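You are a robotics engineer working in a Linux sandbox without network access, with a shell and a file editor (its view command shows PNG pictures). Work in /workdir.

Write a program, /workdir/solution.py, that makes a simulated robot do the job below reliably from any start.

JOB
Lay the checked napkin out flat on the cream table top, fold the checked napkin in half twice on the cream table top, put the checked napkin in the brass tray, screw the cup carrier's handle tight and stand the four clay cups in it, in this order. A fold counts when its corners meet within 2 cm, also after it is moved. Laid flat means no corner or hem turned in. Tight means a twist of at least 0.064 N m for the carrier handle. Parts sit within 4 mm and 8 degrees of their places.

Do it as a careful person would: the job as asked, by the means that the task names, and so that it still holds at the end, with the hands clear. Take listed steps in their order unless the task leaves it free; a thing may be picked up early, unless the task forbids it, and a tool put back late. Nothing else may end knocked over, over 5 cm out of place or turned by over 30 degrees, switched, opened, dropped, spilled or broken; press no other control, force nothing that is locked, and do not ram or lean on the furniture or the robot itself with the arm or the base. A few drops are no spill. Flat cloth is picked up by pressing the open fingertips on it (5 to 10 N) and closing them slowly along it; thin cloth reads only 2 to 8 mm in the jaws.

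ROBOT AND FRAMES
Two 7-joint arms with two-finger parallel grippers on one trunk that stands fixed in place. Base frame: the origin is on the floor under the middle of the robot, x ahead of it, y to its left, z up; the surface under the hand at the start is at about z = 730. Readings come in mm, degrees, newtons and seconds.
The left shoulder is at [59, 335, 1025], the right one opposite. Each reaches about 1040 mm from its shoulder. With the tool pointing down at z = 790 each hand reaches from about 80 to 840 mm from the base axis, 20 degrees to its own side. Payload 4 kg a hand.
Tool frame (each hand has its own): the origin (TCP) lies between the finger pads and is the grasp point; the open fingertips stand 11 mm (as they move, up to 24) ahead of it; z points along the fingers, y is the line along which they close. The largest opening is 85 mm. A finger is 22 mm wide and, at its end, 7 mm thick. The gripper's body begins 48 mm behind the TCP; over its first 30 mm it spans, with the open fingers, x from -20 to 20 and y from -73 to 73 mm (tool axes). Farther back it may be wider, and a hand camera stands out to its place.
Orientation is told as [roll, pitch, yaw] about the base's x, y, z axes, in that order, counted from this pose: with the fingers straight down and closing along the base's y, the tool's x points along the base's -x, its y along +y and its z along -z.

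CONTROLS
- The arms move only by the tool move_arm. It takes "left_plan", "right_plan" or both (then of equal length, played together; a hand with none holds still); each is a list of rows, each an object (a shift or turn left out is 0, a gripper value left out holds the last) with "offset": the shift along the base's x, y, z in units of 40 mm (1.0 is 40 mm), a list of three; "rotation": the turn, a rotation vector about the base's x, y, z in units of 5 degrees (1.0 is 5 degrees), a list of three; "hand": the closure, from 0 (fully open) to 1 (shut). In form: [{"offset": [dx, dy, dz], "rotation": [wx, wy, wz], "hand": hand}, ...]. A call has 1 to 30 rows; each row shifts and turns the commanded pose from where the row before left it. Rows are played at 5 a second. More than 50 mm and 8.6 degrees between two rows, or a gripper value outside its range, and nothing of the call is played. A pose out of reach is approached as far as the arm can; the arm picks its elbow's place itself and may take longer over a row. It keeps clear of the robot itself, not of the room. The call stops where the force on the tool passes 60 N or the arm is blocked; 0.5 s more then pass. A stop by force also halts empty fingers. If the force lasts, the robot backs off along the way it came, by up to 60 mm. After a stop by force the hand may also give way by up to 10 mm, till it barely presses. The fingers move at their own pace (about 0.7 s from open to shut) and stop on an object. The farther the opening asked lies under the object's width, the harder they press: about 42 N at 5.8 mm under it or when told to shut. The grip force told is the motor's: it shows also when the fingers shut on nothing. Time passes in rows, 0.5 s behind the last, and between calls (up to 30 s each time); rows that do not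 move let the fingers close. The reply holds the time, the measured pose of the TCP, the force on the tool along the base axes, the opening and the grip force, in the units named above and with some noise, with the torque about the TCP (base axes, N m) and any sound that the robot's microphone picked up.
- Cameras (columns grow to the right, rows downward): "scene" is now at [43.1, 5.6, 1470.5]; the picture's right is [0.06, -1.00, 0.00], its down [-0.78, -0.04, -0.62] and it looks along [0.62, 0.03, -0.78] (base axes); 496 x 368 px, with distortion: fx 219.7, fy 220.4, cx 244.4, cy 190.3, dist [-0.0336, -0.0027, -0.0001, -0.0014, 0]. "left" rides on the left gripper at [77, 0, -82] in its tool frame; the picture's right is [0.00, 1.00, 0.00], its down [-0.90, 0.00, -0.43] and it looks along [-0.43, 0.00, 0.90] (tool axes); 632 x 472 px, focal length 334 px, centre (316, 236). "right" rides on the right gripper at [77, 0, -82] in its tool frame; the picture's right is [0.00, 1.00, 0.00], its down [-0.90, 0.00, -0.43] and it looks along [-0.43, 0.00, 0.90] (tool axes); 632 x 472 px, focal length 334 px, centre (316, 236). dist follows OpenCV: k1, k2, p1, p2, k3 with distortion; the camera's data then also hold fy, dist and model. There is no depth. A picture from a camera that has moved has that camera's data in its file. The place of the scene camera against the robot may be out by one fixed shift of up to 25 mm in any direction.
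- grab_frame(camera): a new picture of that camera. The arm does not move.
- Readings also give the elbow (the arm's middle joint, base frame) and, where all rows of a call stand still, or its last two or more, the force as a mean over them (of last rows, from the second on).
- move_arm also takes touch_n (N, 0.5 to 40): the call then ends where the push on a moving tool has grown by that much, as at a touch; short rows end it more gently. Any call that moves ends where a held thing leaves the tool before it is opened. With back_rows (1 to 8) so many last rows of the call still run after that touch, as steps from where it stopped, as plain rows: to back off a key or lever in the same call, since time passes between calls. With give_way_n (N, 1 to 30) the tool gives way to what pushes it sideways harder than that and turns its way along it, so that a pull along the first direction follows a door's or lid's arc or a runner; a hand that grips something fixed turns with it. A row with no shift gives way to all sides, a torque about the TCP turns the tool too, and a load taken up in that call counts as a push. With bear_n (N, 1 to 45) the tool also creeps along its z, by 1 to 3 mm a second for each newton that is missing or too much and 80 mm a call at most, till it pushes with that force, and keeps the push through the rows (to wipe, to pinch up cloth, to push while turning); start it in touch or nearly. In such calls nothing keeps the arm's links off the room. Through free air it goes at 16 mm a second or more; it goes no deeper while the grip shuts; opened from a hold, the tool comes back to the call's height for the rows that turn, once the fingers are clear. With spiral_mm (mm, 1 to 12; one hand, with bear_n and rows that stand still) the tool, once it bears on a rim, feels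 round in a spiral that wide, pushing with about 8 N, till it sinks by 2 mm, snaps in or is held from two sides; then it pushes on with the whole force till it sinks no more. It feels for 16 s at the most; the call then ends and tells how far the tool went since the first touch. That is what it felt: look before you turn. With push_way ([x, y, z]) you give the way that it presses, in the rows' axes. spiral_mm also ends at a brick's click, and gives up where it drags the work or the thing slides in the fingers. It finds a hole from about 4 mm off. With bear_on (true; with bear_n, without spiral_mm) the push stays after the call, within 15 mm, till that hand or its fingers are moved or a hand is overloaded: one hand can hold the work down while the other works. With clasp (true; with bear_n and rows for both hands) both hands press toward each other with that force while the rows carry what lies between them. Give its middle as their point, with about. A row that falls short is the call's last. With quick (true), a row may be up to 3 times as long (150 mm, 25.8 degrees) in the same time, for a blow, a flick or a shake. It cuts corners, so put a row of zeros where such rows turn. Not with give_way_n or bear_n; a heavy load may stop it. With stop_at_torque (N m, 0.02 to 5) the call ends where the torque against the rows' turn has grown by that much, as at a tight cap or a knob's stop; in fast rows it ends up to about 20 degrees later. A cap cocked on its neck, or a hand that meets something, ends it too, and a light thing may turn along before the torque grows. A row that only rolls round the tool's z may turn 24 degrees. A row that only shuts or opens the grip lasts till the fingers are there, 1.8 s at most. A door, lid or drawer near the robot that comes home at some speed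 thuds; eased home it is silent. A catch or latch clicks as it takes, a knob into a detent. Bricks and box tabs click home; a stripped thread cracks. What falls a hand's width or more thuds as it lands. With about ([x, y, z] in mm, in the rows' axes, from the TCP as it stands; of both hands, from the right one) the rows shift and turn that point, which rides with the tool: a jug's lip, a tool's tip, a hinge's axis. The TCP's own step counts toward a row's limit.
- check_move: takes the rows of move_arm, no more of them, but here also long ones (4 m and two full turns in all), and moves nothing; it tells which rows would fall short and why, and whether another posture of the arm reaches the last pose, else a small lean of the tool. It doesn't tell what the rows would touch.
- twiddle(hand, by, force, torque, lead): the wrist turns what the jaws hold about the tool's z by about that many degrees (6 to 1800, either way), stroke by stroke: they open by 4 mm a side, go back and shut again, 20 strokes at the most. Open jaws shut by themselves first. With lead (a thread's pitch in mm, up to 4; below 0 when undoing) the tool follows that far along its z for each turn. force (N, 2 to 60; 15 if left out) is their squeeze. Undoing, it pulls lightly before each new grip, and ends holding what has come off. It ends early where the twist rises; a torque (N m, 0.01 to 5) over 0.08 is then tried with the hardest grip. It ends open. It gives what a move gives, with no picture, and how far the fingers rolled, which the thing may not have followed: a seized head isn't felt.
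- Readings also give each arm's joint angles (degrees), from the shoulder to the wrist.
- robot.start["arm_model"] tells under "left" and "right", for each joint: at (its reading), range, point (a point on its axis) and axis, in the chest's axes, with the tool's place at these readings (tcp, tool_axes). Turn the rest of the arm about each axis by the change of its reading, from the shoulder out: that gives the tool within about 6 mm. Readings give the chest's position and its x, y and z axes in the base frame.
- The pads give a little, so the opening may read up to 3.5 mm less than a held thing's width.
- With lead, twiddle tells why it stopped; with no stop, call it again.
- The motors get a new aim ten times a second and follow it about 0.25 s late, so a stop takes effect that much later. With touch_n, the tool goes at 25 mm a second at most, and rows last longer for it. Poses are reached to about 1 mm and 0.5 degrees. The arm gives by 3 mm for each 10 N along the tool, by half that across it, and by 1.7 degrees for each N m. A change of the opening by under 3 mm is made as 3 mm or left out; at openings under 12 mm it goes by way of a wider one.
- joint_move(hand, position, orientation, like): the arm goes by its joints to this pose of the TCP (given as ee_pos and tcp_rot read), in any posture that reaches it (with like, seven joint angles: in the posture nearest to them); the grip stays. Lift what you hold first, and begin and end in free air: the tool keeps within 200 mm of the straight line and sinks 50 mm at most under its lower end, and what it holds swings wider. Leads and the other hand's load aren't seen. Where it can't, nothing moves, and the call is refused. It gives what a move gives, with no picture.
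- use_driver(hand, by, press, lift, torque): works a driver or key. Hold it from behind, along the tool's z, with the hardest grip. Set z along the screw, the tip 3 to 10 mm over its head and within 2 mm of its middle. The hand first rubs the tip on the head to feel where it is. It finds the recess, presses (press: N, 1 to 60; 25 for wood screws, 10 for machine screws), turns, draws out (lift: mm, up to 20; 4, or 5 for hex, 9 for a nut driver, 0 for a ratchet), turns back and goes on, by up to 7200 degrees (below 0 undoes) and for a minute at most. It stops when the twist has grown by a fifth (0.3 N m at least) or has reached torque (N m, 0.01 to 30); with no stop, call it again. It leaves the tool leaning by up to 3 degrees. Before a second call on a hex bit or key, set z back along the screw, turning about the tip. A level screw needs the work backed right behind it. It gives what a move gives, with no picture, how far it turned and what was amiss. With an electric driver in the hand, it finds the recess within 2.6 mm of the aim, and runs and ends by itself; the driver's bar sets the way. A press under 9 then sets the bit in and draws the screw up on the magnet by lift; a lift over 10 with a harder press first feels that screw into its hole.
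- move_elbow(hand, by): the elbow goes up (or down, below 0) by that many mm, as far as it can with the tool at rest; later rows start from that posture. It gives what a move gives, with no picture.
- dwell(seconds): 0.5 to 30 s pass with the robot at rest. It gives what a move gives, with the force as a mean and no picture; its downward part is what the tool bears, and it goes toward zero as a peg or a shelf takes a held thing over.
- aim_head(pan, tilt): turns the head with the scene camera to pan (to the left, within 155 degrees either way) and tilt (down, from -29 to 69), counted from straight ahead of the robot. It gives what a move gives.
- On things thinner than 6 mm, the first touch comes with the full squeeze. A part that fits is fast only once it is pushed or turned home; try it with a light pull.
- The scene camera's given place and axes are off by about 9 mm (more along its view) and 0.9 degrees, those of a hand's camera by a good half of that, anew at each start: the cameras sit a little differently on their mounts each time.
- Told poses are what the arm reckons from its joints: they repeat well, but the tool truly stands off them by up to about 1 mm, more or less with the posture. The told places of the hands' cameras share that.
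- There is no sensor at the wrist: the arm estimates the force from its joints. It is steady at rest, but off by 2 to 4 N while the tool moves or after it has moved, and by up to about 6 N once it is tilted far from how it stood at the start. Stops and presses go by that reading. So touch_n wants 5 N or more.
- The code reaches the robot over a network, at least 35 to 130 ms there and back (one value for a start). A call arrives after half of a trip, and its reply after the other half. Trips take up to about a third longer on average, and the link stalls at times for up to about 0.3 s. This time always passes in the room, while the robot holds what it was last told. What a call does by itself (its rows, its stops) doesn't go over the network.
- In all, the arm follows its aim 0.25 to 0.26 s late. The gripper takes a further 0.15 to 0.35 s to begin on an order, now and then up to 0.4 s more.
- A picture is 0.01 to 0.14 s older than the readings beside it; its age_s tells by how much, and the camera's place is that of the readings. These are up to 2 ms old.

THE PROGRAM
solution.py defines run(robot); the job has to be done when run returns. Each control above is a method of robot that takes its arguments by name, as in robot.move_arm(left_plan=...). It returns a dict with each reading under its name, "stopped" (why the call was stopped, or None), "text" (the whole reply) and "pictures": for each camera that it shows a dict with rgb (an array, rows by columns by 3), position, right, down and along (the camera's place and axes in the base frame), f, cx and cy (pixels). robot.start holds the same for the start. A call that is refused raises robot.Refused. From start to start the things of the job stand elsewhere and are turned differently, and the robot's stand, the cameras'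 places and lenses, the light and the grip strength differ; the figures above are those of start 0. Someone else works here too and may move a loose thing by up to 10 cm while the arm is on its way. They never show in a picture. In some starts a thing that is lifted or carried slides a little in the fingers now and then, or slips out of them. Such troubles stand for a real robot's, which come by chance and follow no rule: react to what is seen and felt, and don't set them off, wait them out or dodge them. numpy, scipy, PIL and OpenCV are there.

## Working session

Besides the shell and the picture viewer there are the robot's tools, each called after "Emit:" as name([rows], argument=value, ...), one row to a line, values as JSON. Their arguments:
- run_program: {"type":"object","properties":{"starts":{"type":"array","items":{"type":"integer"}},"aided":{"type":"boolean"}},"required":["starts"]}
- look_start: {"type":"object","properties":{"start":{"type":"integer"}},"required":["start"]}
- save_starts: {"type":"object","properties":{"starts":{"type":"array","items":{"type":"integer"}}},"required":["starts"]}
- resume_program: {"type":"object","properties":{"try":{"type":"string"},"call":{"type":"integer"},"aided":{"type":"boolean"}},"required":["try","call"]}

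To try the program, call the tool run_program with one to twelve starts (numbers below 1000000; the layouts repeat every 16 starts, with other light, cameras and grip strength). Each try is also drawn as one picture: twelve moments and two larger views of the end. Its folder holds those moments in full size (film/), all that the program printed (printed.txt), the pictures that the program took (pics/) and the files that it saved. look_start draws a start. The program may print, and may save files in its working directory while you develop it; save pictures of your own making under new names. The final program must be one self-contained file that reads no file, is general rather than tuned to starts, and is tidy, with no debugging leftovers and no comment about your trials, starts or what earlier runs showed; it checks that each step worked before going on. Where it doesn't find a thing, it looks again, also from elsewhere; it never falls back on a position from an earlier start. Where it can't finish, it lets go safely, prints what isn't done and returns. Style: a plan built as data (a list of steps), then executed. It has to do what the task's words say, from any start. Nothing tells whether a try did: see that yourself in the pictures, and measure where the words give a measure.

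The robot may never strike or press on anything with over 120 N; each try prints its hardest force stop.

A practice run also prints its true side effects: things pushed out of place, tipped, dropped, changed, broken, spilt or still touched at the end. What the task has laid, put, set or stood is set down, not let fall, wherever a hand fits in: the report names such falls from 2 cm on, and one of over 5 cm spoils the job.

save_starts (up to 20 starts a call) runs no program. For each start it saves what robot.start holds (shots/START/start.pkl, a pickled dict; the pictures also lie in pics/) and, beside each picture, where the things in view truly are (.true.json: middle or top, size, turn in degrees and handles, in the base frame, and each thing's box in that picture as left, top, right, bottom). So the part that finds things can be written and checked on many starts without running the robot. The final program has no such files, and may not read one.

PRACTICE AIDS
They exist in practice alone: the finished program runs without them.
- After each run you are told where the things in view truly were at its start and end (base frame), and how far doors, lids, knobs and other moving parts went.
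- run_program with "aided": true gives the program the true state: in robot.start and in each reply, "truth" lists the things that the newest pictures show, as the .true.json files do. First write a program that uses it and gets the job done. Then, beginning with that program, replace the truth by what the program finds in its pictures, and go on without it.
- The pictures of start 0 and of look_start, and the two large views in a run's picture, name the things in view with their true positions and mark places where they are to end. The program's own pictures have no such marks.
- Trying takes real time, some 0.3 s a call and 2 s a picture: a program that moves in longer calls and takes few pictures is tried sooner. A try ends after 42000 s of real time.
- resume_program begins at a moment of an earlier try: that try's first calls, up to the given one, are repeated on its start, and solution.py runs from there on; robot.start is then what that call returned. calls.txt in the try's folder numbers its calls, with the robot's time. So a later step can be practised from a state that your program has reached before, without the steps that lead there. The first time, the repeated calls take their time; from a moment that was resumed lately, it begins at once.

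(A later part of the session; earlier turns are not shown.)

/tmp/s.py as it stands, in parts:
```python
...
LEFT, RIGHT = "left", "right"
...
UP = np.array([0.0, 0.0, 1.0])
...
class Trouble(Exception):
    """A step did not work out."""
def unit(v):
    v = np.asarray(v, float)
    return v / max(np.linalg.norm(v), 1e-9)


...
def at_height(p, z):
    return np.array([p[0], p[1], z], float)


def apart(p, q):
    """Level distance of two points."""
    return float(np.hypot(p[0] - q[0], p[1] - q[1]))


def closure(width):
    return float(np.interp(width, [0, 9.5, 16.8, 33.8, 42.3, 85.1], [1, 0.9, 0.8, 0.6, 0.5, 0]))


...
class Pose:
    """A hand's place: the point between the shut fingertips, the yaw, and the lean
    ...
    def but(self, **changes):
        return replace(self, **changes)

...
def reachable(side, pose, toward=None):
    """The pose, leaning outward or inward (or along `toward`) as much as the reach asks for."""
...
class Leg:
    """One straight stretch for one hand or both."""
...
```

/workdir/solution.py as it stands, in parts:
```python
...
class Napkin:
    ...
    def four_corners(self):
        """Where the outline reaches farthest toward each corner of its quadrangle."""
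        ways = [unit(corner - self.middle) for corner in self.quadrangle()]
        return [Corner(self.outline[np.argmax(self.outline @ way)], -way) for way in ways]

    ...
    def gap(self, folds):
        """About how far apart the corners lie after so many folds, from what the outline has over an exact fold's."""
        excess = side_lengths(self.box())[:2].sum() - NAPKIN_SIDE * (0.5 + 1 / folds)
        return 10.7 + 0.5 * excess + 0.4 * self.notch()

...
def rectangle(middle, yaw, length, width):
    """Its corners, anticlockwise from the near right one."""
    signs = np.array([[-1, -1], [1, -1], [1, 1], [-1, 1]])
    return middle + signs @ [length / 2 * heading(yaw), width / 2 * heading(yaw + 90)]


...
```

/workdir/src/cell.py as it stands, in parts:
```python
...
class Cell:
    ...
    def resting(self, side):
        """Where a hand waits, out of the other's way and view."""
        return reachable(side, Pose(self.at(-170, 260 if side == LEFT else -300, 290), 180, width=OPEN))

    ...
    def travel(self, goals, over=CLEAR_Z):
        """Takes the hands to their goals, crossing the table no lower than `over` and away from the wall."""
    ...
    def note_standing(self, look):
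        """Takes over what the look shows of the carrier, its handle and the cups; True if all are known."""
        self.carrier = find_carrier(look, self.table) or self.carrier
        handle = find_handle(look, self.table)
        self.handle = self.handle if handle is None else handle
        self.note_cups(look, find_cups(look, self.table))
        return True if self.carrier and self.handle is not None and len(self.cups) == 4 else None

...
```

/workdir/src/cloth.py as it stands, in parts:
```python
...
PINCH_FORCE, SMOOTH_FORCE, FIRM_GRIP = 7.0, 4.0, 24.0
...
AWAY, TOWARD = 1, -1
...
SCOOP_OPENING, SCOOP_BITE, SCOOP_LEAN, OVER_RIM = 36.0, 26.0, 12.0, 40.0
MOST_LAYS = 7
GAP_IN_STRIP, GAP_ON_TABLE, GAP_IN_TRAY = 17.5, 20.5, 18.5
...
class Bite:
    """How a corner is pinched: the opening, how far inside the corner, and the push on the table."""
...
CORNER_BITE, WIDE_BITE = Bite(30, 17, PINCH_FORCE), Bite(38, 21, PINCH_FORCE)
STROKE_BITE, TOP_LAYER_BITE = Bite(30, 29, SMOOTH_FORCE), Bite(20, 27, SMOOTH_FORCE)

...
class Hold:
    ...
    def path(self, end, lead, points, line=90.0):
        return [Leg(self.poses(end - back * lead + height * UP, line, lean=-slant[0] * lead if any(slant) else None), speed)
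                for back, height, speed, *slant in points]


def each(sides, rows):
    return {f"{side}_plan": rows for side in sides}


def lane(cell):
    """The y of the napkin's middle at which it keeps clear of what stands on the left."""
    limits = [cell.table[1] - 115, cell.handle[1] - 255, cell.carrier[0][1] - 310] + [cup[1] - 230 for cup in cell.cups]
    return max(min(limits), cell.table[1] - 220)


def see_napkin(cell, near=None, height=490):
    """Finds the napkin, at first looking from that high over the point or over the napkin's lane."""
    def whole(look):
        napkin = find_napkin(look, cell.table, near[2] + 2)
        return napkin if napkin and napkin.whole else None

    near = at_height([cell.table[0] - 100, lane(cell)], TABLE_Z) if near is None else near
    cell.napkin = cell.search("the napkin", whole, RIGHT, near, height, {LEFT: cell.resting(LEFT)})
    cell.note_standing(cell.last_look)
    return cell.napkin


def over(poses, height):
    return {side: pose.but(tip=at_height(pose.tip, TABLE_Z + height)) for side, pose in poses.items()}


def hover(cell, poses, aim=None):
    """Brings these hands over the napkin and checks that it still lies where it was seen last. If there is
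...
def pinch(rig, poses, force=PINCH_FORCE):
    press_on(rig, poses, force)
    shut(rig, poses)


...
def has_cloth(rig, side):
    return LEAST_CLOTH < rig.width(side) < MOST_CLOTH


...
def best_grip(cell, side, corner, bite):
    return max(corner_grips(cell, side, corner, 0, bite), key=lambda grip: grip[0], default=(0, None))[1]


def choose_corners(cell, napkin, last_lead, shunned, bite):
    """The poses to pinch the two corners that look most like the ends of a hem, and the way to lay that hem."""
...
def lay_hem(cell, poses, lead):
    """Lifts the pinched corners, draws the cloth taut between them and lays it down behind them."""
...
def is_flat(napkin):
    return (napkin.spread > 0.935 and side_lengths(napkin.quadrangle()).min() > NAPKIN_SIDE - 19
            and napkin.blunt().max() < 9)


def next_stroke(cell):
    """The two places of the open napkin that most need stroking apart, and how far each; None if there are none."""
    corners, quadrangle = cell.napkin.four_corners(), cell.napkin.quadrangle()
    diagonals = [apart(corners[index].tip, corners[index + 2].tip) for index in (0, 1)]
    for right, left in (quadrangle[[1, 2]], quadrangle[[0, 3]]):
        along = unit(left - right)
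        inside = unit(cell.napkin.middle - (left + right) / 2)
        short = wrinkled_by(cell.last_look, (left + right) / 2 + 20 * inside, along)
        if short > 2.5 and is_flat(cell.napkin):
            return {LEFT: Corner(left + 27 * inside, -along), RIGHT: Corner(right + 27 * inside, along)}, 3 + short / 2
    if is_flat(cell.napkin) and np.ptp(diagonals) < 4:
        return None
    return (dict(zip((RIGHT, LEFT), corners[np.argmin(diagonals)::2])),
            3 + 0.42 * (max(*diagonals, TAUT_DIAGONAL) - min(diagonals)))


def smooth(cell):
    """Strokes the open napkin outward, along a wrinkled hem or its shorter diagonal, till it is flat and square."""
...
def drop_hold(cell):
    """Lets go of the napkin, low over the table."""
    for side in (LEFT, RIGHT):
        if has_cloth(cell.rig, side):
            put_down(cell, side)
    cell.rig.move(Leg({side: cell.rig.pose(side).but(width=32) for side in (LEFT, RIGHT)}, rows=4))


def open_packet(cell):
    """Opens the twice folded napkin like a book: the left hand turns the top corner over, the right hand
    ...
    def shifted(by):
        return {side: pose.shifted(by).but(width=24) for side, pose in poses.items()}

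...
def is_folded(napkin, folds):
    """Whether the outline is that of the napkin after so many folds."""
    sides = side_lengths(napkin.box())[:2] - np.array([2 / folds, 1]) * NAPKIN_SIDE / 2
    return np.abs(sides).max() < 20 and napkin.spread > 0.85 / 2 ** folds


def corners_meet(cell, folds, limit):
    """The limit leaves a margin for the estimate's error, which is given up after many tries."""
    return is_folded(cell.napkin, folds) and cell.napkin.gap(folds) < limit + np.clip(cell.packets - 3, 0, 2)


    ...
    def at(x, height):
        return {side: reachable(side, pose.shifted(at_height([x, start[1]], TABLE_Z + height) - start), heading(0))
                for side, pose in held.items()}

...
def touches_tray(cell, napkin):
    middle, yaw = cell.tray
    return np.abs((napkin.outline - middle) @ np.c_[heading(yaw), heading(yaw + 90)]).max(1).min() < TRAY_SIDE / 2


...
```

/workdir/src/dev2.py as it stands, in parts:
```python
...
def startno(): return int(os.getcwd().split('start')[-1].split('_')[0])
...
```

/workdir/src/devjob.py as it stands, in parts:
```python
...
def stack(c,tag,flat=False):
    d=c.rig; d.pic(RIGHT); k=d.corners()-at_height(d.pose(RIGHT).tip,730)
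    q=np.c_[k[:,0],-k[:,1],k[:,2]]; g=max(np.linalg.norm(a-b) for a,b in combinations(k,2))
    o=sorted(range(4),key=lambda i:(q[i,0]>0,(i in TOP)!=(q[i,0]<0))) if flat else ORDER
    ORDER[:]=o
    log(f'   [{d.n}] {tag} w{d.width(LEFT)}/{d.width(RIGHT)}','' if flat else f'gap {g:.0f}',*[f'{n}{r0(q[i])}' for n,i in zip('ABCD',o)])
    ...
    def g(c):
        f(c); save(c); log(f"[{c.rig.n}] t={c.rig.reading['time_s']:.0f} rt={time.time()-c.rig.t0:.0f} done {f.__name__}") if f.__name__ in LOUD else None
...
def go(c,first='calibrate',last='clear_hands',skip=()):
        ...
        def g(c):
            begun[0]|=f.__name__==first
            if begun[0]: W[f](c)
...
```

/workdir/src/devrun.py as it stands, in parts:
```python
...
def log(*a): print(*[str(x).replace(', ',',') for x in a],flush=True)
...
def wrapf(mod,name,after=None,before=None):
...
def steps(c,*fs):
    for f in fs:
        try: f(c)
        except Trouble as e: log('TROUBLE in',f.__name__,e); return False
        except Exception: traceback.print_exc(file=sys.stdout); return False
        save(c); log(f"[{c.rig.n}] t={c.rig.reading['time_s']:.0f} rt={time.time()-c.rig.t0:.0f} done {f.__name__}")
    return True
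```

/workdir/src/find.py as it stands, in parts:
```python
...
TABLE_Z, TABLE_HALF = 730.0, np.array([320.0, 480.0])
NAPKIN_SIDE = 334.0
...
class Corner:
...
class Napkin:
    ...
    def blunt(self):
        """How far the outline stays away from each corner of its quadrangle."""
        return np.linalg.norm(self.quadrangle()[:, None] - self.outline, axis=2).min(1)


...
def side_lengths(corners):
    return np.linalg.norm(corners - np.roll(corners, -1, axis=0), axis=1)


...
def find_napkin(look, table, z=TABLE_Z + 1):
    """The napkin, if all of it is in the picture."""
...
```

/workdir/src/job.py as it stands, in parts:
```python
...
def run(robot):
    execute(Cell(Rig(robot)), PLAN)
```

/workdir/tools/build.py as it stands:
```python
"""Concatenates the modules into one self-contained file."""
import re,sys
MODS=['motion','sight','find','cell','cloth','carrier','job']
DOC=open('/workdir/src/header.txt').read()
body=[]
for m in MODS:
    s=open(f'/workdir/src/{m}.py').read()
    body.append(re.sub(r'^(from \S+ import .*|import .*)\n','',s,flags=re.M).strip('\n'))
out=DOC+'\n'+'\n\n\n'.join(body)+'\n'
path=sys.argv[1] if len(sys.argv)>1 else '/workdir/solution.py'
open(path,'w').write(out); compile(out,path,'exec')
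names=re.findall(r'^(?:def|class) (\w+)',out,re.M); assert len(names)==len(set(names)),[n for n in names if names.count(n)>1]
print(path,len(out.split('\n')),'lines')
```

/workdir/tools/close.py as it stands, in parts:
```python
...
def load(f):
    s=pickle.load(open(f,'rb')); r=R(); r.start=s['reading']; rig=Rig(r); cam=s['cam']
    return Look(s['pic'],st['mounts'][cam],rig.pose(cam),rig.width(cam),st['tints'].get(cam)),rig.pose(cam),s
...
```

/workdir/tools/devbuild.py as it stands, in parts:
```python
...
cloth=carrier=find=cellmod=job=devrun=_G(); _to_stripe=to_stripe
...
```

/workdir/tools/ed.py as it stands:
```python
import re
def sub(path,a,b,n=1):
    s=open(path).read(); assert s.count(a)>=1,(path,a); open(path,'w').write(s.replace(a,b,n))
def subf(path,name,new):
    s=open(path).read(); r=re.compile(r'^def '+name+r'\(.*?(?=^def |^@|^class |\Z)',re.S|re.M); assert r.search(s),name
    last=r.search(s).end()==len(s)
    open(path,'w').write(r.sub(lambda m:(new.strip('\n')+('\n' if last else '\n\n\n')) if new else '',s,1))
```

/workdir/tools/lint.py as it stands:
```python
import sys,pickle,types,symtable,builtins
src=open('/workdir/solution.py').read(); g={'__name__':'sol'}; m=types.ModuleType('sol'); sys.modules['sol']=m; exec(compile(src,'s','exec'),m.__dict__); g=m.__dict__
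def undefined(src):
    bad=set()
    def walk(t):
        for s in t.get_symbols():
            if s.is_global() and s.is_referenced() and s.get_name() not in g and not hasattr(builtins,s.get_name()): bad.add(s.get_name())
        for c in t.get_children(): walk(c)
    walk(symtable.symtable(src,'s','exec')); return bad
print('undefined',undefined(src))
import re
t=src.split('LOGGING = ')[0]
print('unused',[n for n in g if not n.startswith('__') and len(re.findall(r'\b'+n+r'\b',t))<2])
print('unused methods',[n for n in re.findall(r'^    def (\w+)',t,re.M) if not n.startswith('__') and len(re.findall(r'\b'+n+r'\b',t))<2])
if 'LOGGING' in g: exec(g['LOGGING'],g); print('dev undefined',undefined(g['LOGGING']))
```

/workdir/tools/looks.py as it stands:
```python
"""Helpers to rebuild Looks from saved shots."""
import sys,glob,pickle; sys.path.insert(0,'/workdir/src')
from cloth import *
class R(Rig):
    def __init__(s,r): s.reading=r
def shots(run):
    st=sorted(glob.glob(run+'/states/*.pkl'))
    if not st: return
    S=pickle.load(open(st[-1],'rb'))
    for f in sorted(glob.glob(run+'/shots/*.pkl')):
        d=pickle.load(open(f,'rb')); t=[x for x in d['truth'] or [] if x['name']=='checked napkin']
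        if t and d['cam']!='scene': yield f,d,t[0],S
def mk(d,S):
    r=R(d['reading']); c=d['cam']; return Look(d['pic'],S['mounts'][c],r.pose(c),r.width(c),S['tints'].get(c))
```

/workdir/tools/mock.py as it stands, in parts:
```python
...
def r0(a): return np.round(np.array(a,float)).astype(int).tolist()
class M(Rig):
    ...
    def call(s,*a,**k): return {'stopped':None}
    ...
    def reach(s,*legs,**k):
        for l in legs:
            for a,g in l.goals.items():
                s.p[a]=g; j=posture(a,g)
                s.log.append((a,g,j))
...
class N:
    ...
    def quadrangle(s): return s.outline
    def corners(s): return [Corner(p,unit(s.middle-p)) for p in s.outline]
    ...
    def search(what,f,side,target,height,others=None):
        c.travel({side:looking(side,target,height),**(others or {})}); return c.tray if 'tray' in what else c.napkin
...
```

```bash
cd /workdir; cat > /tmp/seq.py <<'E'
import glob,re
for r in sorted(glob.glob('/workdir/runs/0[6-9]*')):
    import os
    f=r+'/log.txt' if os.path.exists(r+'/log.txt') else r+'/printed.txt'
    if not os.path.exists(f): continue
    o=[];hit=False
    for l in open(f):
        if 'done lay_flat' in l: break
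        m=re.match(r'\[(\d+)\] nap ([\d.]+) s\[(.*?)\] b\[(.*?)\]',l)
        if m:
            b=list(map(int,m[4].split(','))); s=list(map(int,m[3].split(',')))
            e=float(m[2])>.85 and max(b)>=10
            hit|=e
            o.append(f"{m[2]}"+(f"*[{m[1]}]b{b}s{min(s)}" if e else ''))
        elif 'laid' in l: o.append('A' if 'laid 1' in l else 'T')
    if hit: print(r[-12:],' '.join(o).replace(', ',','))
E
python3 /tmp/seq.py; sed -n 1,40p runs/092_start823/log.txt | grep -A1 pinch | cut -c1-120; cat src/devrun.py src/devcar.py; cat tools/devbuild.py
```

```text
069_start202 0.17 A 0.40 T 0.93*[41]b[3,30,1,1]s318 T 0.94 0.96 0.97
069_start217 0.16 A 0.42 0.42 T 0.91*[48]b[4,10,2,1]s313 0.95
085_start406 0.16 A 0.40 T 0.92*[41]b[5,30,1,0]s319 T 0.93 0.95 0.97
087_start502 0.16 A 0.37 T 0.93*[42]b[33,5,5,3]s320 0.93*[51]b[35,4,4,3]s319 A 0.94 0.97
087_start505 0.16 A 0.46 0.45 T 0.93*[50]b[10,6,3,2]s313 0.96 0.96
088_start601 0.15 A 0.44 T 0.92*[42]b[7,28,0,3]s315 T 0.93 0.96
092_start816 0.17 A 0.37 T 0.80 A 0.93*[51]b[11,1,4,4]s315 0.96 0.96
092_start823 0.19 A 0.27 T 0.69 A 0.92*[53]b[6,1,16,8]s316 T 0.90*[65]b[2,4,21,3]s302 0.90*[74]b[3,1,23,5]s296 A 0.89*[87]b[3,0,16,5]s307 T 0.92*[99]b[4,3,23,2]s317 0.92*[103]b[3,3,22,3]s317 0.27 0.27 0.27 0.27 0.25
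   pinch l[9,111] y227 l12  r[32,-99] y136 l0  48.8:3.6,13,9/2.9,4,7 51.3:2.1,39,1/2.1,39,1
   laid 1 215 rt595
--
   pinch l[-139,-34] y148 l0  r[-4,-228] y247 l0  81.9:1.6,39,4/3.1,6,8 83.8:1.6,39,4/2.3,38,1
   laid -1 261 rt1147
--
   pinch l[-268,1] y292 l0  r[9,-46] y212 l0  15.9:2.3,4,7/2.1,39,10 18.5:1.6,39,1/2.1,39,10
   laid 1 278 rt1614
--
   pinch l[-257,52] y128 l0  r[-259,-251] y226 l2  47.4:2.3,6,8/1.6,14,6 49.5:1.6,40,2/1.6,39,1
   laid -1 295 rt1926
--
   pinch l[17,6] y217 l0  r[17,-276] y131 l0  75.7:1.6,1,7/2.3,5,7 78.0:0.0,30,2/2.1,39,2
Taking the napkin again: the jaws have not caught the napkin.
--
   pinch l[-13,21] y247 l0  r[18,-272] y134 l0  97.0:2.3,7,7/2.1,14,10 99.3:2.1,38,2/2.1,38,2
   laid 1 296 rt2301
--
   pinch l[-212,80] y122 l0  r[-249,-225] y216 l0  27.4:2.3,6,8/1.6,39,5 29.7:1.6,39,1/1.6,39,6
   laid -1 294 rt2592
--
   pinch r[9,-271] y134 l0  61.9:84.8,0,-0/1.6,39,3
[113] nap 0.27 s[378,136,297,117] b[27,52,2,4] notch 0.0 box[371,137] est 97.5 | 0.28
--
   pinch r[259,-118] y162 l26  11.6:85.3,0,0/2.9,12,6 13.4:85.3,0,0/2.3,38,2
[140] nap 0.27 s[311,112,288,151] b[27,15,6,11] notch 12.2 box[356,141] est 97.2 | 0.29
--
   pinch r[262,-103] y179 l22  61.6:85.3,0,-0/2.9,9,7 63.5:85.3,0,-0/2.1,39,4
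"""Development wrapper: runs steps with logging; keeps the cell's state for resumed tries."""
import sys, traceback, copy, glob
from dev2 import *
import find, cell as cellmod, cloth
from cloth import *
def r0(a): return np.round(np.array(a,float)).astype(int).tolist()
def log(*a): print(*[str(x).replace(', ',',') for x in a],flush=True)
if 'runs/' in os.getcwd(): sys.stdout=open('log.txt','w',buffering=1)
def wrapf(mod,name,after=None,before=None):
    f=getattr(mod,name)
    def g(*a,**k):
        if before: before(*a,**k)
        try: r=f(*a,**k)
        except Trouble:
            if after and getattr(after,'always',0): after(None,*a,**k)
            raise
        if after: after(r,*a,**k)
        return r
    setattr(mod,name,g)
def save(c):
    st={k:v for k,v in c.__dict__.items() if k not in('rig',)}
    pickle.dump({k:v for k,v in st.items() if k not in('last_look','napkin')},open('state.pkl','wb')); pickle.dump((c.mounts,c.rig.truth),open('mounts.pkl','wb'))
    os.makedirs('states',exist_ok=True); pickle.dump({k:v for k,v in st.items() if k not in('last_look','napkin')},open(f'states/{c.rig.n:03d}.pkl','wb'))
def nap_after(n,c,*a,**k):
    d=c.rig; t=d.truth.get('checked napkin',[None])[0]; save(c)
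    log(f"[{d.n}] t={d.reading['time_s']:.0f} rt={time.time()-d.t0:.0f} nap {n.spread:.2f} sides{r0(side_lengths(n.quadrangle()))} blunt{r0(n.blunt())}",
        f"box{r0(side_lengths(n.box())[:2])}",t and f"| {t['lies_open']} {r0(np.array(t['own_corners'])-c.table)} gaps{sorted(r0([np.linalg.norm(np.subtract(a,b)) for a,b in combinations(t['own_corners'],2)]))}")
BANDS=[]
def hover_after(r,c,poses,aim=None):
    if aim: log('   aim',*[f"{s[0]}{np.round(r[s].tip-poses[s].tip,1)[:2].tolist()}" for s in r],BANDS); BANDS.clear()
wrapf(cloth,'hover',hover_after)
TAB=[np.zeros(3)]
def pinch_after(r,d,poses,*a,**k):
    log('   pinch',*[f"{s[0]}{r0(p.tip[:2]-CELL[0].table[:2])} y{p.yaw%360:.0f} l{np.linalg.norm(p.lean):.0f} " for s,p in poses.items()],*d.grips[-4:]); d.grips=[]
CELL=[None]
pinch_after.always=1
NAP=nap_after
wrapf(cloth,'see_napkin',lambda *a,**k:NAP(*a,**k)); wrapf(cloth,'pinch',pinch_after)
def lay_after(r,c,poses,lead): log('   laid',lead,round(apart(c.rig.pose(LEFT).tip,c.rig.pose(RIGHT).tip)-14),f'rt{time.time()-c.rig.t0:.0f}')
wrapf(cloth,'lay_hem',lay_after)
def start(robot,state=None):
    c=CELL[0]=Cell(DevRig(robot))
    if state: c.__dict__.update(pickle.load(open('/workdir/runs/'+state,'rb')))
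    return c
def steps(c,*fs):
    for f in fs:
        try: f(c)
        except Trouble as e: log('TROUBLE in',f.__name__,e); return False
        except Exception: traceback.print_exc(file=sys.stdout); return False
        save(c); log(f"[{c.rig.n}] t={c.rig.reading['time_s']:.0f} rt={time.time()-c.rig.t0:.0f} done {f.__name__}")
    return True
from devrun import *
import carrier
from carrier import *
def tr(c,name): return [(r0(np.array(t['centre'])-c.table),round(t['yaw']),t['tilt']) for t in c.rig.truth.get(name,[])]
def hand(c): p=c.rig.pose(LEFT); return f"L{r0(p.tip-c.table)} y{p.yaw:.0f} l{np.dot(p.lean,heading(p.yaw)):.0f} w{c.rig.width(LEFT)} er{c.wall()-c.rig.reading['left_elbow'][1]:.0f}"
def take_after(r,c,grip,foot,*a):
    if not c.rig.truth: return
    t=[t for n in('cup carrier','carrier handle','clay tea cup') for t in c.rig.truth.get(n,[])]; t=min(t,key=lambda t:apart(t['centre'],foot))
    log(f'  [{c.rig.n}] take',t['name'][-6:],hand(c),r and f"err{np.round((r.tip-grip.depth*r.axes()[:,2]-t['centre'])[:2],1).tolist()}")
take_after.always=1
wrapf(carrier,'take',take_after)
def lower_after(r,c,pose):
    k=c.rig.thing('cup carrier'); log(f'  [{c.rig.n}] lower {r:.1f}',hand(c),f"carr err{np.round((c.carrier[0]-k['centre'])[:2],1).tolist()} {wrap(c.carrier[1]-k['yaw'],90):.1f}")
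wrapf(carrier,'lower',lower_after)
def car_after(r,c): save(c); log(f'  [{c.rig.n}] carrier',r,tr(c,'cup carrier'),'h',tr(c,'carrier handle'))
wrapf(carrier,'see_carrier',car_after)
def cups_after(r,c): save(c); log(f'  [{c.rig.n}] cups',len(c.cups),'loose',len(loose_cups(c)),'lying',r is not None and r0(r-c.table),*([] if len(c.cups)==4 else [tr(c,'clay tea cup')]))
wrapf(carrier,'twist_borne',lambda r,c:log(f'  twist {r:.2f}',c.rig.tw))
cups_after.always=1
wrapf(carrier,'see_cups',cups_after)
def plan_after(r,c,shape,h,m,yaw): log('  righting',r0(m-c.table),yaw,[f'{r0(p.tip-c.table)} y{p.yaw%360:.0f} l{np.dot(p.lean,heading(p.yaw)):.0f}' for p in r[1:]])
wrapf(carrier,'plan_righting',plan_after)
def up_after(r,c,*a): c.rig.pic(LEFT); log(f'  [{c.rig.n}] stood',r is not None and r0(r-c.table),tr(c,'clay tea cup' if len(a[0])==2 else 'carrier handle'))
up_after.always=1
wrapf(carrier,'stand_up',up_after)
def mask_napkin(c):
    k=c.rig.corners(); m=k.mean(0); pts=np.linspace(m+1.25*(k-m),m+1.25*(np.roll(k,1,0)-m),20).reshape(-1,3)+8*UP; old=Cell.things
    Cell.things=lambda s,but=None: old(s,but)+[pts]
def retry(c,*fs):
    for f in fs:
        for k in range(3):
            if steps(c,f): break
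        else: return
"""Self-contained development build: the tidy program plus logging that is active in aided runs only."""
import re,sys,subprocess
subprocess.run(['python3','/workdir/tools/build.py'],check=True)
tidy=open('/workdir/solution.py').read()
dev='import json,os,time,pickle,sys,traceback,copy,glob\nfrom itertools import combinations\n'+'''
class _G:
    def __getattr__(s,k): return globals()[k]
    def __setattr__(s,k,v): globals()[k]=v
cloth=carrier=find=cellmod=job=devrun=_G(); _to_stripe=to_stripe
'''
for m in ['dev2','devrun','devcar','devjob',sys.argv[1]]:
    s=open(f'/workdir/src/{m}.py').read()
    dev+=re.sub(r'^(from \S+ import .*|import .*)\n','',s,flags=re.M).replace('find.to_stripe(','_to_stripe(')+'\n'
names=lambda s:set(re.findall(r'^(?:def |class )?(\w+)\s*[(:=]',s,re.M))
clash=(names(dev)&names(tidy))-{'wrapf'}; assert not clash,clash
compile(dev,'dev','exec')
open('/workdir/solution.py','w').write(tidy.replace('def run(robot):\n','LOGGING = '+repr(dev)+'\n\n\ndef run(robot):\n    if robot.start.get("truth"):\n        exec(LOGGING, globals())\n        return main(robot)\n'))
```

```bash
cd /workdir; cp src/cloth.py src/cloth_092.txt; cat > /tmp/e1.py <<'E'
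import sys; sys.path.insert(0,'/workdir/tools')
from ed import *
C='/workdir/src/cloth.py'
subf(C,'see_napkin','''
def see_napkin(cell, near=None, height=490):
    """Finds the napkin, at first looking from that high over the point or over the napkin's lane,
    then from over the part of it that was in view."""
    near = at_height([cell.table[0] - 100, lane(cell)], TABLE_Z) if near is None else near
    for higher in (0, 15, 30, 50):
        napkin = cell.search("the napkin", lambda look: find_napkin(look, cell.table, near[2] + 2), RIGHT, near,
                             height + higher, {LEFT: cell.resting(LEFT)})
        if napkin.whole:
            cell.napkin = napkin
            cell.note_standing(cell.last_look)
            return napkin
        near = at_height(napkin.middle, near[2])
    raise Trouble("the napkin cannot be seen whole")
''')
sub(C,'MOST_LAYS = 7','MOST_LAYS = 10')
sub(C,'''def next_stroke(cell):''','''def has_ear(napkin):
    """Whether it lies open but for a corner that is turned in."""
    return napkin.spread > 0.87 and napkin.blunt().max() >= 9


def is_doubled(napkin):
    """Whether the outline is about that of a napkin folded once, whichever way it points."""
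    width, length = sorted(side_lengths(napkin.box())[:2] / NAPKIN_SIDE)
    return abs(length - 1) < 0.07 and abs(width - 0.5) < 0.07 and napkin.spread > 0.78 * width * length


def next_stroke(cell):''')
subf(C,'lay_flat','''
def peel(cell, open_side):
    """Draws the doubled napkin's top layer back from the long edge nearer to that point, which bares the corners
    below it. Returns the ends of the crease."""
    rig, box = cell.rig, cell.napkin.box()
    edges = np.stack([box, np.roll(box, -1, axis=0)], axis=1)[side_lengths(box) > 0.75 * NAPKIN_SIDE]
    hem, crease = sorted(edges, key=lambda edge: apart(edge.mean(0), open_side))
    inward = unit(crease.mean(0) - hem.mean(0))
    pose = best_grip(cell, RIGHT, Corner(hem.mean(0), inward), TOP_LAYER_BITE)
    if pose:
        pinch(rig, hover(cell, {RIGHT: pose}), TOP_LAYER_BITE.force)
        rig.reach(*(Leg({RIGHT: reachable(RIGHT, Pose(pose.tip + way * inward + height * UP, pose.yaw))}, speed=150)
                    for way, height in ((35, 60), (85, 60), (125, 18))))
        drop_hold(cell)
        see_napkin(cell, cell.napkin.middle)
    return list(crease)


def ear(napkin):
    """The middle of the crease along which the bluntest corner is turned in, and how far in that is."""
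    corner, depth = napkin.quadrangle()[napkin.blunt().argmax()], napkin.blunt().max()
    inward = unit(napkin.middle - corner)
    return Corner(corner + depth * inward, inward), depth


def turn_out(cell):
    """Sweeps the fingertips out over the ear, just clear of the cloth, and presses it flat with them."""
    rig, (crease, depth) = cell.rig, ear(cell.napkin)
    side = LEFT if crease.inward[1] < 0 else RIGHT
    pose = best_grip(cell, side, crease, EAR_BITE)
    if pose:
        start, end = ({side: pose.shifted(way * crease.inward).but(width=9)} for way in (depth + 26, 0))
        if side == LEFT:
            cell.travel({RIGHT: cell.resting(RIGHT)})
        hover(cell, start)
        rig.reach(Leg(over(start, 20), speed=140), Leg(over(start, 3.5), speed=80), Leg(over(end, 3.5), speed=60))
        rig.call("move_arm", bear_n=EAR_BITE.force, **each([side], [{}] * 4 + [{"hand": closure(EAR_BITE.opening)}] * 3))
        rig.reach(Leg({side: rig.pose(side).shifted(50 * UP)}))
        see_napkin(cell)


def lay_flat(cell):
    """Lays one hem after the other and smooths the napkin till it is flat. Spots where laying did not help are
    shunned, and after a miss the jaws take in more cloth. An ear that outlasts a lay is creased: it is swept
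    out, and if that does not help it lies underneath, so the next lay turns the napkin over."""
    lead, shunned, bite, creased, laid = TOWARD, [], CORNER_BITE, False, cell.at(-120, -TABLE_HALF[1])
    cell.folds = 0
    see_napkin(cell)
    smooth(cell)
    for _ in range(MOST_LAYS):
        before, poses = cell.napkin, {}
        if is_flat(before):
            return
        try:
            if is_folded(before, 2):
                open_packet(cell)
                lead = AWAY
            else:
                shunned = peel(cell, laid) if is_doubled(before) else 3 * [ear(before)[0].tip] if creased else shunned
                poses, way = choose_corners(cell, cell.napkin, lead, shunned, bite)
                pinch(cell.rig, hover(cell, poses), bite.force)
                lead = -way if creased else way
                lay_hem(cell, poses, lead)
            shunned, bite = [cell.rig.pose(side).tip for side in (LEFT, RIGHT)], CORNER_BITE
            laid = np.mean(shunned, axis=0)
        except Trouble as trouble:
            print(f"Taking the napkin again: {trouble}.")
            shunned += [pose.tip for side, pose in poses.items() if not has_cloth(cell.rig, side)]
            bite = WIDE_BITE
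            drop_hold(cell)
        shunned = shunned if see_napkin(cell).spread < before.spread + 0.1 else []
        smooth(cell)
        if has_ear(before) and has_ear(cell.napkin):
            turn_out(cell)
            smooth(cell)
        creased = has_ear(before) and has_ear(cell.napkin)
    if not is_flat(cell.napkin):
        raise Trouble("the napkin does not lie flat")
''')
sub(C,'STROKE_BITE, TOP_LAYER_BITE = Bite(30, 29, SMOOTH_FORCE), Bite(20, 27, SMOOTH_FORCE)','STROKE_BITE, TOP_LAYER_BITE, EAR_BITE = Bite(30, 29, SMOOTH_FORCE), Bite(20, 27, SMOOTH_FORCE), Bite(32, -6, PINCH_FORCE)')
E
python3 /tmp/e1.py
cat > /tmp/dbl.py <<'E'
import sys; sys.path.insert(0,'/workdir/tools')
from looks import *
import re
from multiprocessing import Pool
def one(run):
    S=pickle.load(open(run+'/state.pkl','rb')); o=[]
    for l in open(run+'/log.txt'):
        m=re.match(r'\[(\d+)\] nap ([\d.]+)',l)
        if m and .33<float(m[2])<.6:
            f=glob.glob(f'{run}/shots/{int(m[1]):03d}_*')
            if not f: continue
            d=pickle.load(open(f[0],'rb')); n=find_napkin(mk(d,S),S['table'])
            w,le=sorted(side_lengths(n.box())[:2]/334)
            if is_doubled(n)!=('top-bot' in l) or (is_doubled(n) and not is_folded(n,1)): o.append(f"{run[-3:]}:{m[1]} {n.spread:.2f} w{w:.2f} l{le:.2f} fill{n.spread/w/le:.2f} dbl{is_doubled(n)} truth{'top-bot' in l}")
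    return o
if __name__=='__main__':
    for o in Pool(2).map(one,sorted(glob.glob('/workdir/runs/092*')+glob.glob('/workdir/runs/088*')+glob.glob('/workdir/runs/090*'))):
        for x in o: print(x)
E
python3 /tmp/dbl.py; cat tools/mock.py | head -70
```

```text
812:106 0.41 w0.47 l1.01 fill0.85 dblTrue truthTrue
812:118 0.45 w0.50 l1.02 fill0.88 dblTrue truthTrue
812:131 0.45 w0.51 l1.01 fill0.87 dblTrue truthTrue
812:143 0.48 w0.57 l1.05 fill0.81 dblTrue truthFalse
import sys,json,pickle; sys.path.insert(0,'/workdir/src')
import job,cloth,cell as cm,carrier
from job import *
def r0(a): return np.round(np.array(a,float)).astype(int).tolist()
class M(Rig):
    def __init__(s,c): s.p={LEFT:Pose(np.array([450,280,1000.]),180),RIGHT:Pose(np.array([450,-280,1000.]),180)}; s.reading={f'{a}_grasp_force':30 for a in s.p}; s.log=[]
    def pose(s,a): return s.p[a]
    def width(s,a): return 2.5
    def call(s,*a,**k): return {'stopped':None}
    def swing(s,a,p): s.p[a]=p
    def reach(s,*legs,**k):
        for l in legs:
            for a,g in l.goals.items():
                s.p[a]=g; j=posture(a,g)
                s.log.append((a,g,j))
    move=reach
class N:
    def __init__(s,m): s.middle=m; s.outline=rectangle(m,0,168,168)
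    def quadrangle(s): return s.outline
    def corners(s): return [Corner(p,unit(s.middle-p)) for p in s.outline]
cm.has_moved=cloth.has_moved=lambda *a:False
Cell.look=lambda s,a:None
for s in range(16):
    T={}
    for t in json.load(open(f'/workdir/shots/{s}/pics/000_scene.true.json'))['things']: T.setdefault(t['name'],[]).append(t)
    c=Cell(M(None)); c.table=at_height(T['cream table top'][0]['top'],730); k=T['cup carrier'][0]; t=T['brass tray'][0]
    c.carrier=(at_height(k['centre'],730),k['yaw']); c.handle=at_height(T['carrier handle'][0]['centre'],730); c.cups=[at_height(t['centre'],730) for t in T['clay tea cup']]
    c.tray_home=(at_height(t['centre'],730),wrap(t['yaw'],90)); c.tray=(c.at(192,-345),0.)
    def search(what,f,side,target,height,others=None):
        c.travel({side:looking(side,target,height),**(others or {})}); return c.tray if 'tray' in what else c.napkin
    c.search=search; c.note_standing=lambda l:None; cloth.corners_meet=lambda *a:True; cloth.is_folded=lambda *a:False
    c.napkin=N(packet_place(c)+[80,0,0]); o=f"{s} T{r0(c.table[:2])} pk{r0(packet_place(c)-c.table)[:2]} home{r0(c.tray_home[0]-c.table)[:2]}"
    for f in (fetch_tray,put_in_tray,'in',shake_out,return_tray):
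        if f=='in': c.napkin=N(c.tray[0]+[6,0,4]); continue
        c.rig.log.clear()
        try: f(c)
        except Trouble as e:
            if 'rim' not in str(e) and 'come along' not in str(e): o+=f' TROUBLE {e}'
        L=c.rig.log; o+=f" | {f.__name__[:5]} lean{max(np.linalg.norm(g.lean) for a,g,j in L if g.width!=OPEN):.0f} bad{sum(j is None for a,g,j in L)} roll{max(abs(j[6]) for a,g,j in L if j):.0f}"
    print(o)
S=pickle.load(open('/workdir/runs/091_start705/state.pkl','rb')); c=Cell(None); c.__dict__.update(S); lying=c.at(-13,287); c.fallen=[column(lying,36,57)]; e=holes(c)
while loose_cups(c):
    r=plan_transfer(c,BY_RIM,loose_cups(c),e); print(r0(r[0]-c.table),r[2].yaw,round(c.clearance(r[2],72,r[0]))); c.cups=[u for u in c.cups if u is not r[0]]+[r[1]]; e=[h for h in e if h is not r[1]]
c.fallen=[]; print([r0(p.tip-c.table) for p in plan_righting(c,CUP_SHAPE,44,lying,30)[1:]])
```

```bash
cd /workdir; cat > /tmp/e2.py <<'E'
import sys; sys.path.insert(0,'/workdir/tools')
from ed import *
C='/workdir/src/cloth.py'
sub(C,'''                shunned = peel(cell, laid) if is_doubled(before) else 3 * [ear(before)[0].tip] if creased else shunned
''','''                if is_doubled(before):
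                    shunned = peel(cell, laid)
                elif creased:
                    shunned = 3 * [ear(before)[0].tip]
''')
sub(C,'''    """The limit leaves a margin for the estimate's error, which is given up after many tries."""
    return is_folded(cell.napkin, folds) and cell.napkin.gap(folds) < limit + np.clip(cell.packets - 3, 0, 2)''','''    """The limit leaves a margin for the estimate's error, which is given up after several tries."""
    return is_folded(cell.napkin, folds) and cell.napkin.gap(folds) < limit + np.clip(cell.packets - 1, 0, 2)''')
E
python3 /tmp/e2.py
cat > src/var.py <<'E'
from devjob import *
def make_ear(c,index):
    rig=c.rig; k=c.napkin.four_corners()[index]; side=RIGHT if index<2 else LEFT
    if side==LEFT: c.travel({RIGHT:c.resting(RIGHT)})
    pose=best_grip(c,side,Corner(k.tip+46*k.inward,np.cross(UP,k.inward)),Bite(28,0,7))
    cloth.pinch(rig,cloth.hover(c,{side:pose})); pose=pose.but(width=None)
    rig.reach(Leg({side:pose.shifted(55*UP+10*k.inward)},speed=100),Leg({side:pose.shifted(55*UP+10*k.inward)},rows=2),Leg({side:pose.shifted(30*UP)},speed=80),Leg({side:pose.shifted(5*UP-8*k.inward)},speed=60))
    rig.call('move_arm',bear_n=4,**each([side],[{}]*2+[{'hand':closure(30)}]+[{}]*2)); rig.reach(Leg({side:rig.pose(side).shifted(50*UP)}))
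    cloth.see_napkin(c)
    if c.napkin.blunt().max()>11:
        if side==LEFT: c.travel({RIGHT:c.resting(RIGHT)})
        cloth.pinch(rig,cloth.hover(c,{side:best_grip(c,side,ear(c.napkin)[0],Bite(30,12,7))}))
        rig.call('move_arm',bear_n=4,**each([side],[{}]*2+[{'hand':closure(30)}]+[{}]*2)); rig.reach(Leg({side:rig.pose(side).shifted(50*UP)}))
def main(robot):
    c=start(robot); LIMIT[0]=6000; v=startno()%12; log('variant',v)
    for name in('peel','turn_out','open_packet'): wrapf(cloth,name,lambda r,c,*a,n=name:log('   did',n))
    def picture(c): c.rig.pic(RIGHT); log('   let go',c.rig.n,r0(c.rig.corners()-c.table))
    wrapf(cloth,'drop_hold',None,picture)
    meet=cloth.corners_meet
    cloth.corners_meet=lambda c,folds,limit: meet(c,folds,limit+3) and not(folds==2 and c.packets==1 and (v<9 or touches_tray(c,c.napkin)))
    try:
        if v<3:
            go(c,last='lay_flat')
            steps(c,lambda c:make_ear(c,(1,2,1)[v]),cloth.lay_flat)
        else: go(c,last='fold_second' if v<9 else 'put_in_tray')
    except Exception: traceback.print_exc(file=sys.stdout)
E
cat > /tmp/mock2.py <<'E'
import re
src=open('/workdir/tools/mock.py').read()
src=src[:src.index("    c.napkin=N(packet_place")]
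src=src.replace("    def corners(s)","    whole=True\n    def box(s): return s.outline\n    def blunt(s): return s.b\n    def four_corners(s): return s.corners()\n    def corners(s)")
src+='''
    o=f"{s} T{r0(c.table[:2])} lane{lane(c)-c.table[1]:.0f}"
    def tryit(name,f):
        c.rig.log.clear()
        try: f()
        except Trouble as e: return f' | {name} TROUBLE {e}'
        L=[x for x in c.rig.log if x[1].tip[2]<800]
        return f" | {name} n{len(L)} l{max([np.linalg.norm(g.lean) for a,g,j in L]+[0]):.0f} b{sum(j is None for a,g,j in L)}"
    y=lane(c)
    for nm,m,L,W,op in(('px',at_height([c.table[0]-123,y+22],730),334,165,c.at(-120,-480)),('pfar',at_height([c.table[0]-40,y],730),160,334,c.at(35,y-c.table[1])),('pnear',at_height([c.table[0]-200,y],730),160,334,c.at(-280,y-c.table[1]))):
        c.napkin=N(m); c.napkin.outline=rectangle(m,0,L,W); o+=tryit(nm,lambda:peel(c,op))
    for i in range(4):
        m=at_height([c.table[0]-125,y],730); c.napkin=N(m); c.napkin.outline=rectangle(m,0,330,330); c.napkin.b=np.eye(4)[i]*22; o+=tryit(f'e{i}',lambda:turn_out(c))
    print(o)
'''
exec(src)
E
python3 /tmp/mock2.py; python3 tools/build.py; python3 tools/lint.py; python3 tools/devbuild.py var; python3 -c "
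import re
s=open('/workdir/solution.py').read(); g={}; exec(s,g); exec(g['LOGGING'],g); print('ok')"
```

```text
0 T[720, 10] lane-115 | px n11 l6 b0 | pfar n11 l6 b0 | pnear n11 l6 b0 | e0 n5 l0 b0 | e1 n5 l12 b0 | e2 n5 l18 b1 | e3 n5 l0 b0
1 T[670, 10] lane-115 | px n11 l0 b0 | pfar n11 l0 b0 | pnear n11 l0 b0 | e0 n5 l0 b0 | e1 n5 l12 b0 | e2 n5 l0 b0 | e3 n5 l0 b0
2 T[670, 110] lane-115 | px n11 l0 b0 | pfar n11 l0 b0 | pnear n11 l0 b0 | e0 n5 l0 b0 | e1 n5 l12 b0 | e2 n5 l0 b0 | e3 n5 l0 b0
3 T[670, 10] lane-115 | px n11 l0 b0 | pfar n11 l0 b0 | pnear n11 l0 b0 | e0 n5 l0 b0 | e1 n5 l12 b0 | e2 n5 l0 b0 | e3 n5 l0 b0
4 T[620, 10] lane-115 | px n11 l0 b0 | pfar n11 l0 b0 | pnear n11 l0 b0 | e0 n5 l2 b0 | e1 n5 l12 b0 | e2 n5 l0 b0 | e3 n5 l0 b0
5 T[670, 10] lane-115 | px n11 l0 b0 | pfar n11 l0 b0 | pnear n11 l0 b0 | e0 n5 l0 b0 | e1 n5 l12 b0 | e2 n5 l0 b0 | e3 n5 l0 b0
6 T[620, 60] lane-115 | px n11 l0 b0 | pfar n11 l0 b0 | pnear n11 l0 b0 | e0 n5 l0 b0 | e1 n5 l12 b0 | e2 n5 l0 b0 | e3 n5 l0 b0
7 T[570, 60] lane-115 | px n11 l0 b0 | pfar n11 l0 b0 | pnear n11 l0 b0 | e0 n5 l4 b0 | e1 n5 l12 b0 | e2 n5 l0 b0 | e3 n5 l0 b0
8 T[620, 110] lane-115 | px n11 l0 b0 | pfar n11 l0 b0 | pnear n11 l0 b0 | e0 n5 l0 b0 | e1 n5 l12 b0 | e2 n5 l0 b0 | e3 n5 l0 b0
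9 T[620, 10] lane-115 | px n11 l0 b0 | pfar n11 l0 b0 | pnear n11 l0 b0 | e0 n5 l2 b0 | e1 n5 l12 b0 | e2 n5 l0 b0 | e3 n5 l12 b0
10 T[720, 110] lane-115 | px n11 l2 b0 | pfar n11 l9 b0 | pnear n11 l2 b0 | e0 n5 l0 b0 | e1 n5 l12 b0 | e2 n5 l2 b1 | e3 n5 l0 b0
11 T[670, 10] lane-115 | px n11 l0 b0 | pfar n11 l0 b0 | pnear n11 l0 b0 | e0 n5 l0 b0 | e1 n5 l12 b0 | e2 n5 l0 b0 | e3 n5 l0 b0
12 T[670, 10] lane-115 | px n11 l0 b0 | pfar n11 l0 b0 | pnear n11 l0 b0 | e0 n5 l0 b0 | e1 n5 l12 b0 | e2 n5 l0 b0 | e3 n5 l0 b0
13 T[670, 10] lane-115 | px n11 l0 b0 | pfar n11 l0 b0 | pnear n11 l0 b0 | e0 n5 l0 b0 | e1 n5 l12 b0 | e2 n5 l0 b0 | e3 n5 l0 b0
14 T[720, 110] lane-115 | px n11 l2 b0 | pfar n11 l9 b0 | pnear n11 l2 b0 | e0 n5 l0 b0 | e1 n5 l12 b0 | e2 n5 l2 b1 | e3 n5 l0 b0
15 T[670, 60] lane-115 | px n11 l0 b0 | pfar n11 l0 b0 | pnear n11 l0 b0 | e0 n5 l0 b0 | e1 n5 l12 b0 | e2 n5 l0 b0 | e3 n5 l0 b0
/workdir/solution.py 1909 lines
undefined set()
unused []
unused methods []
/workdir/solution.py 1909 lines
ok
```

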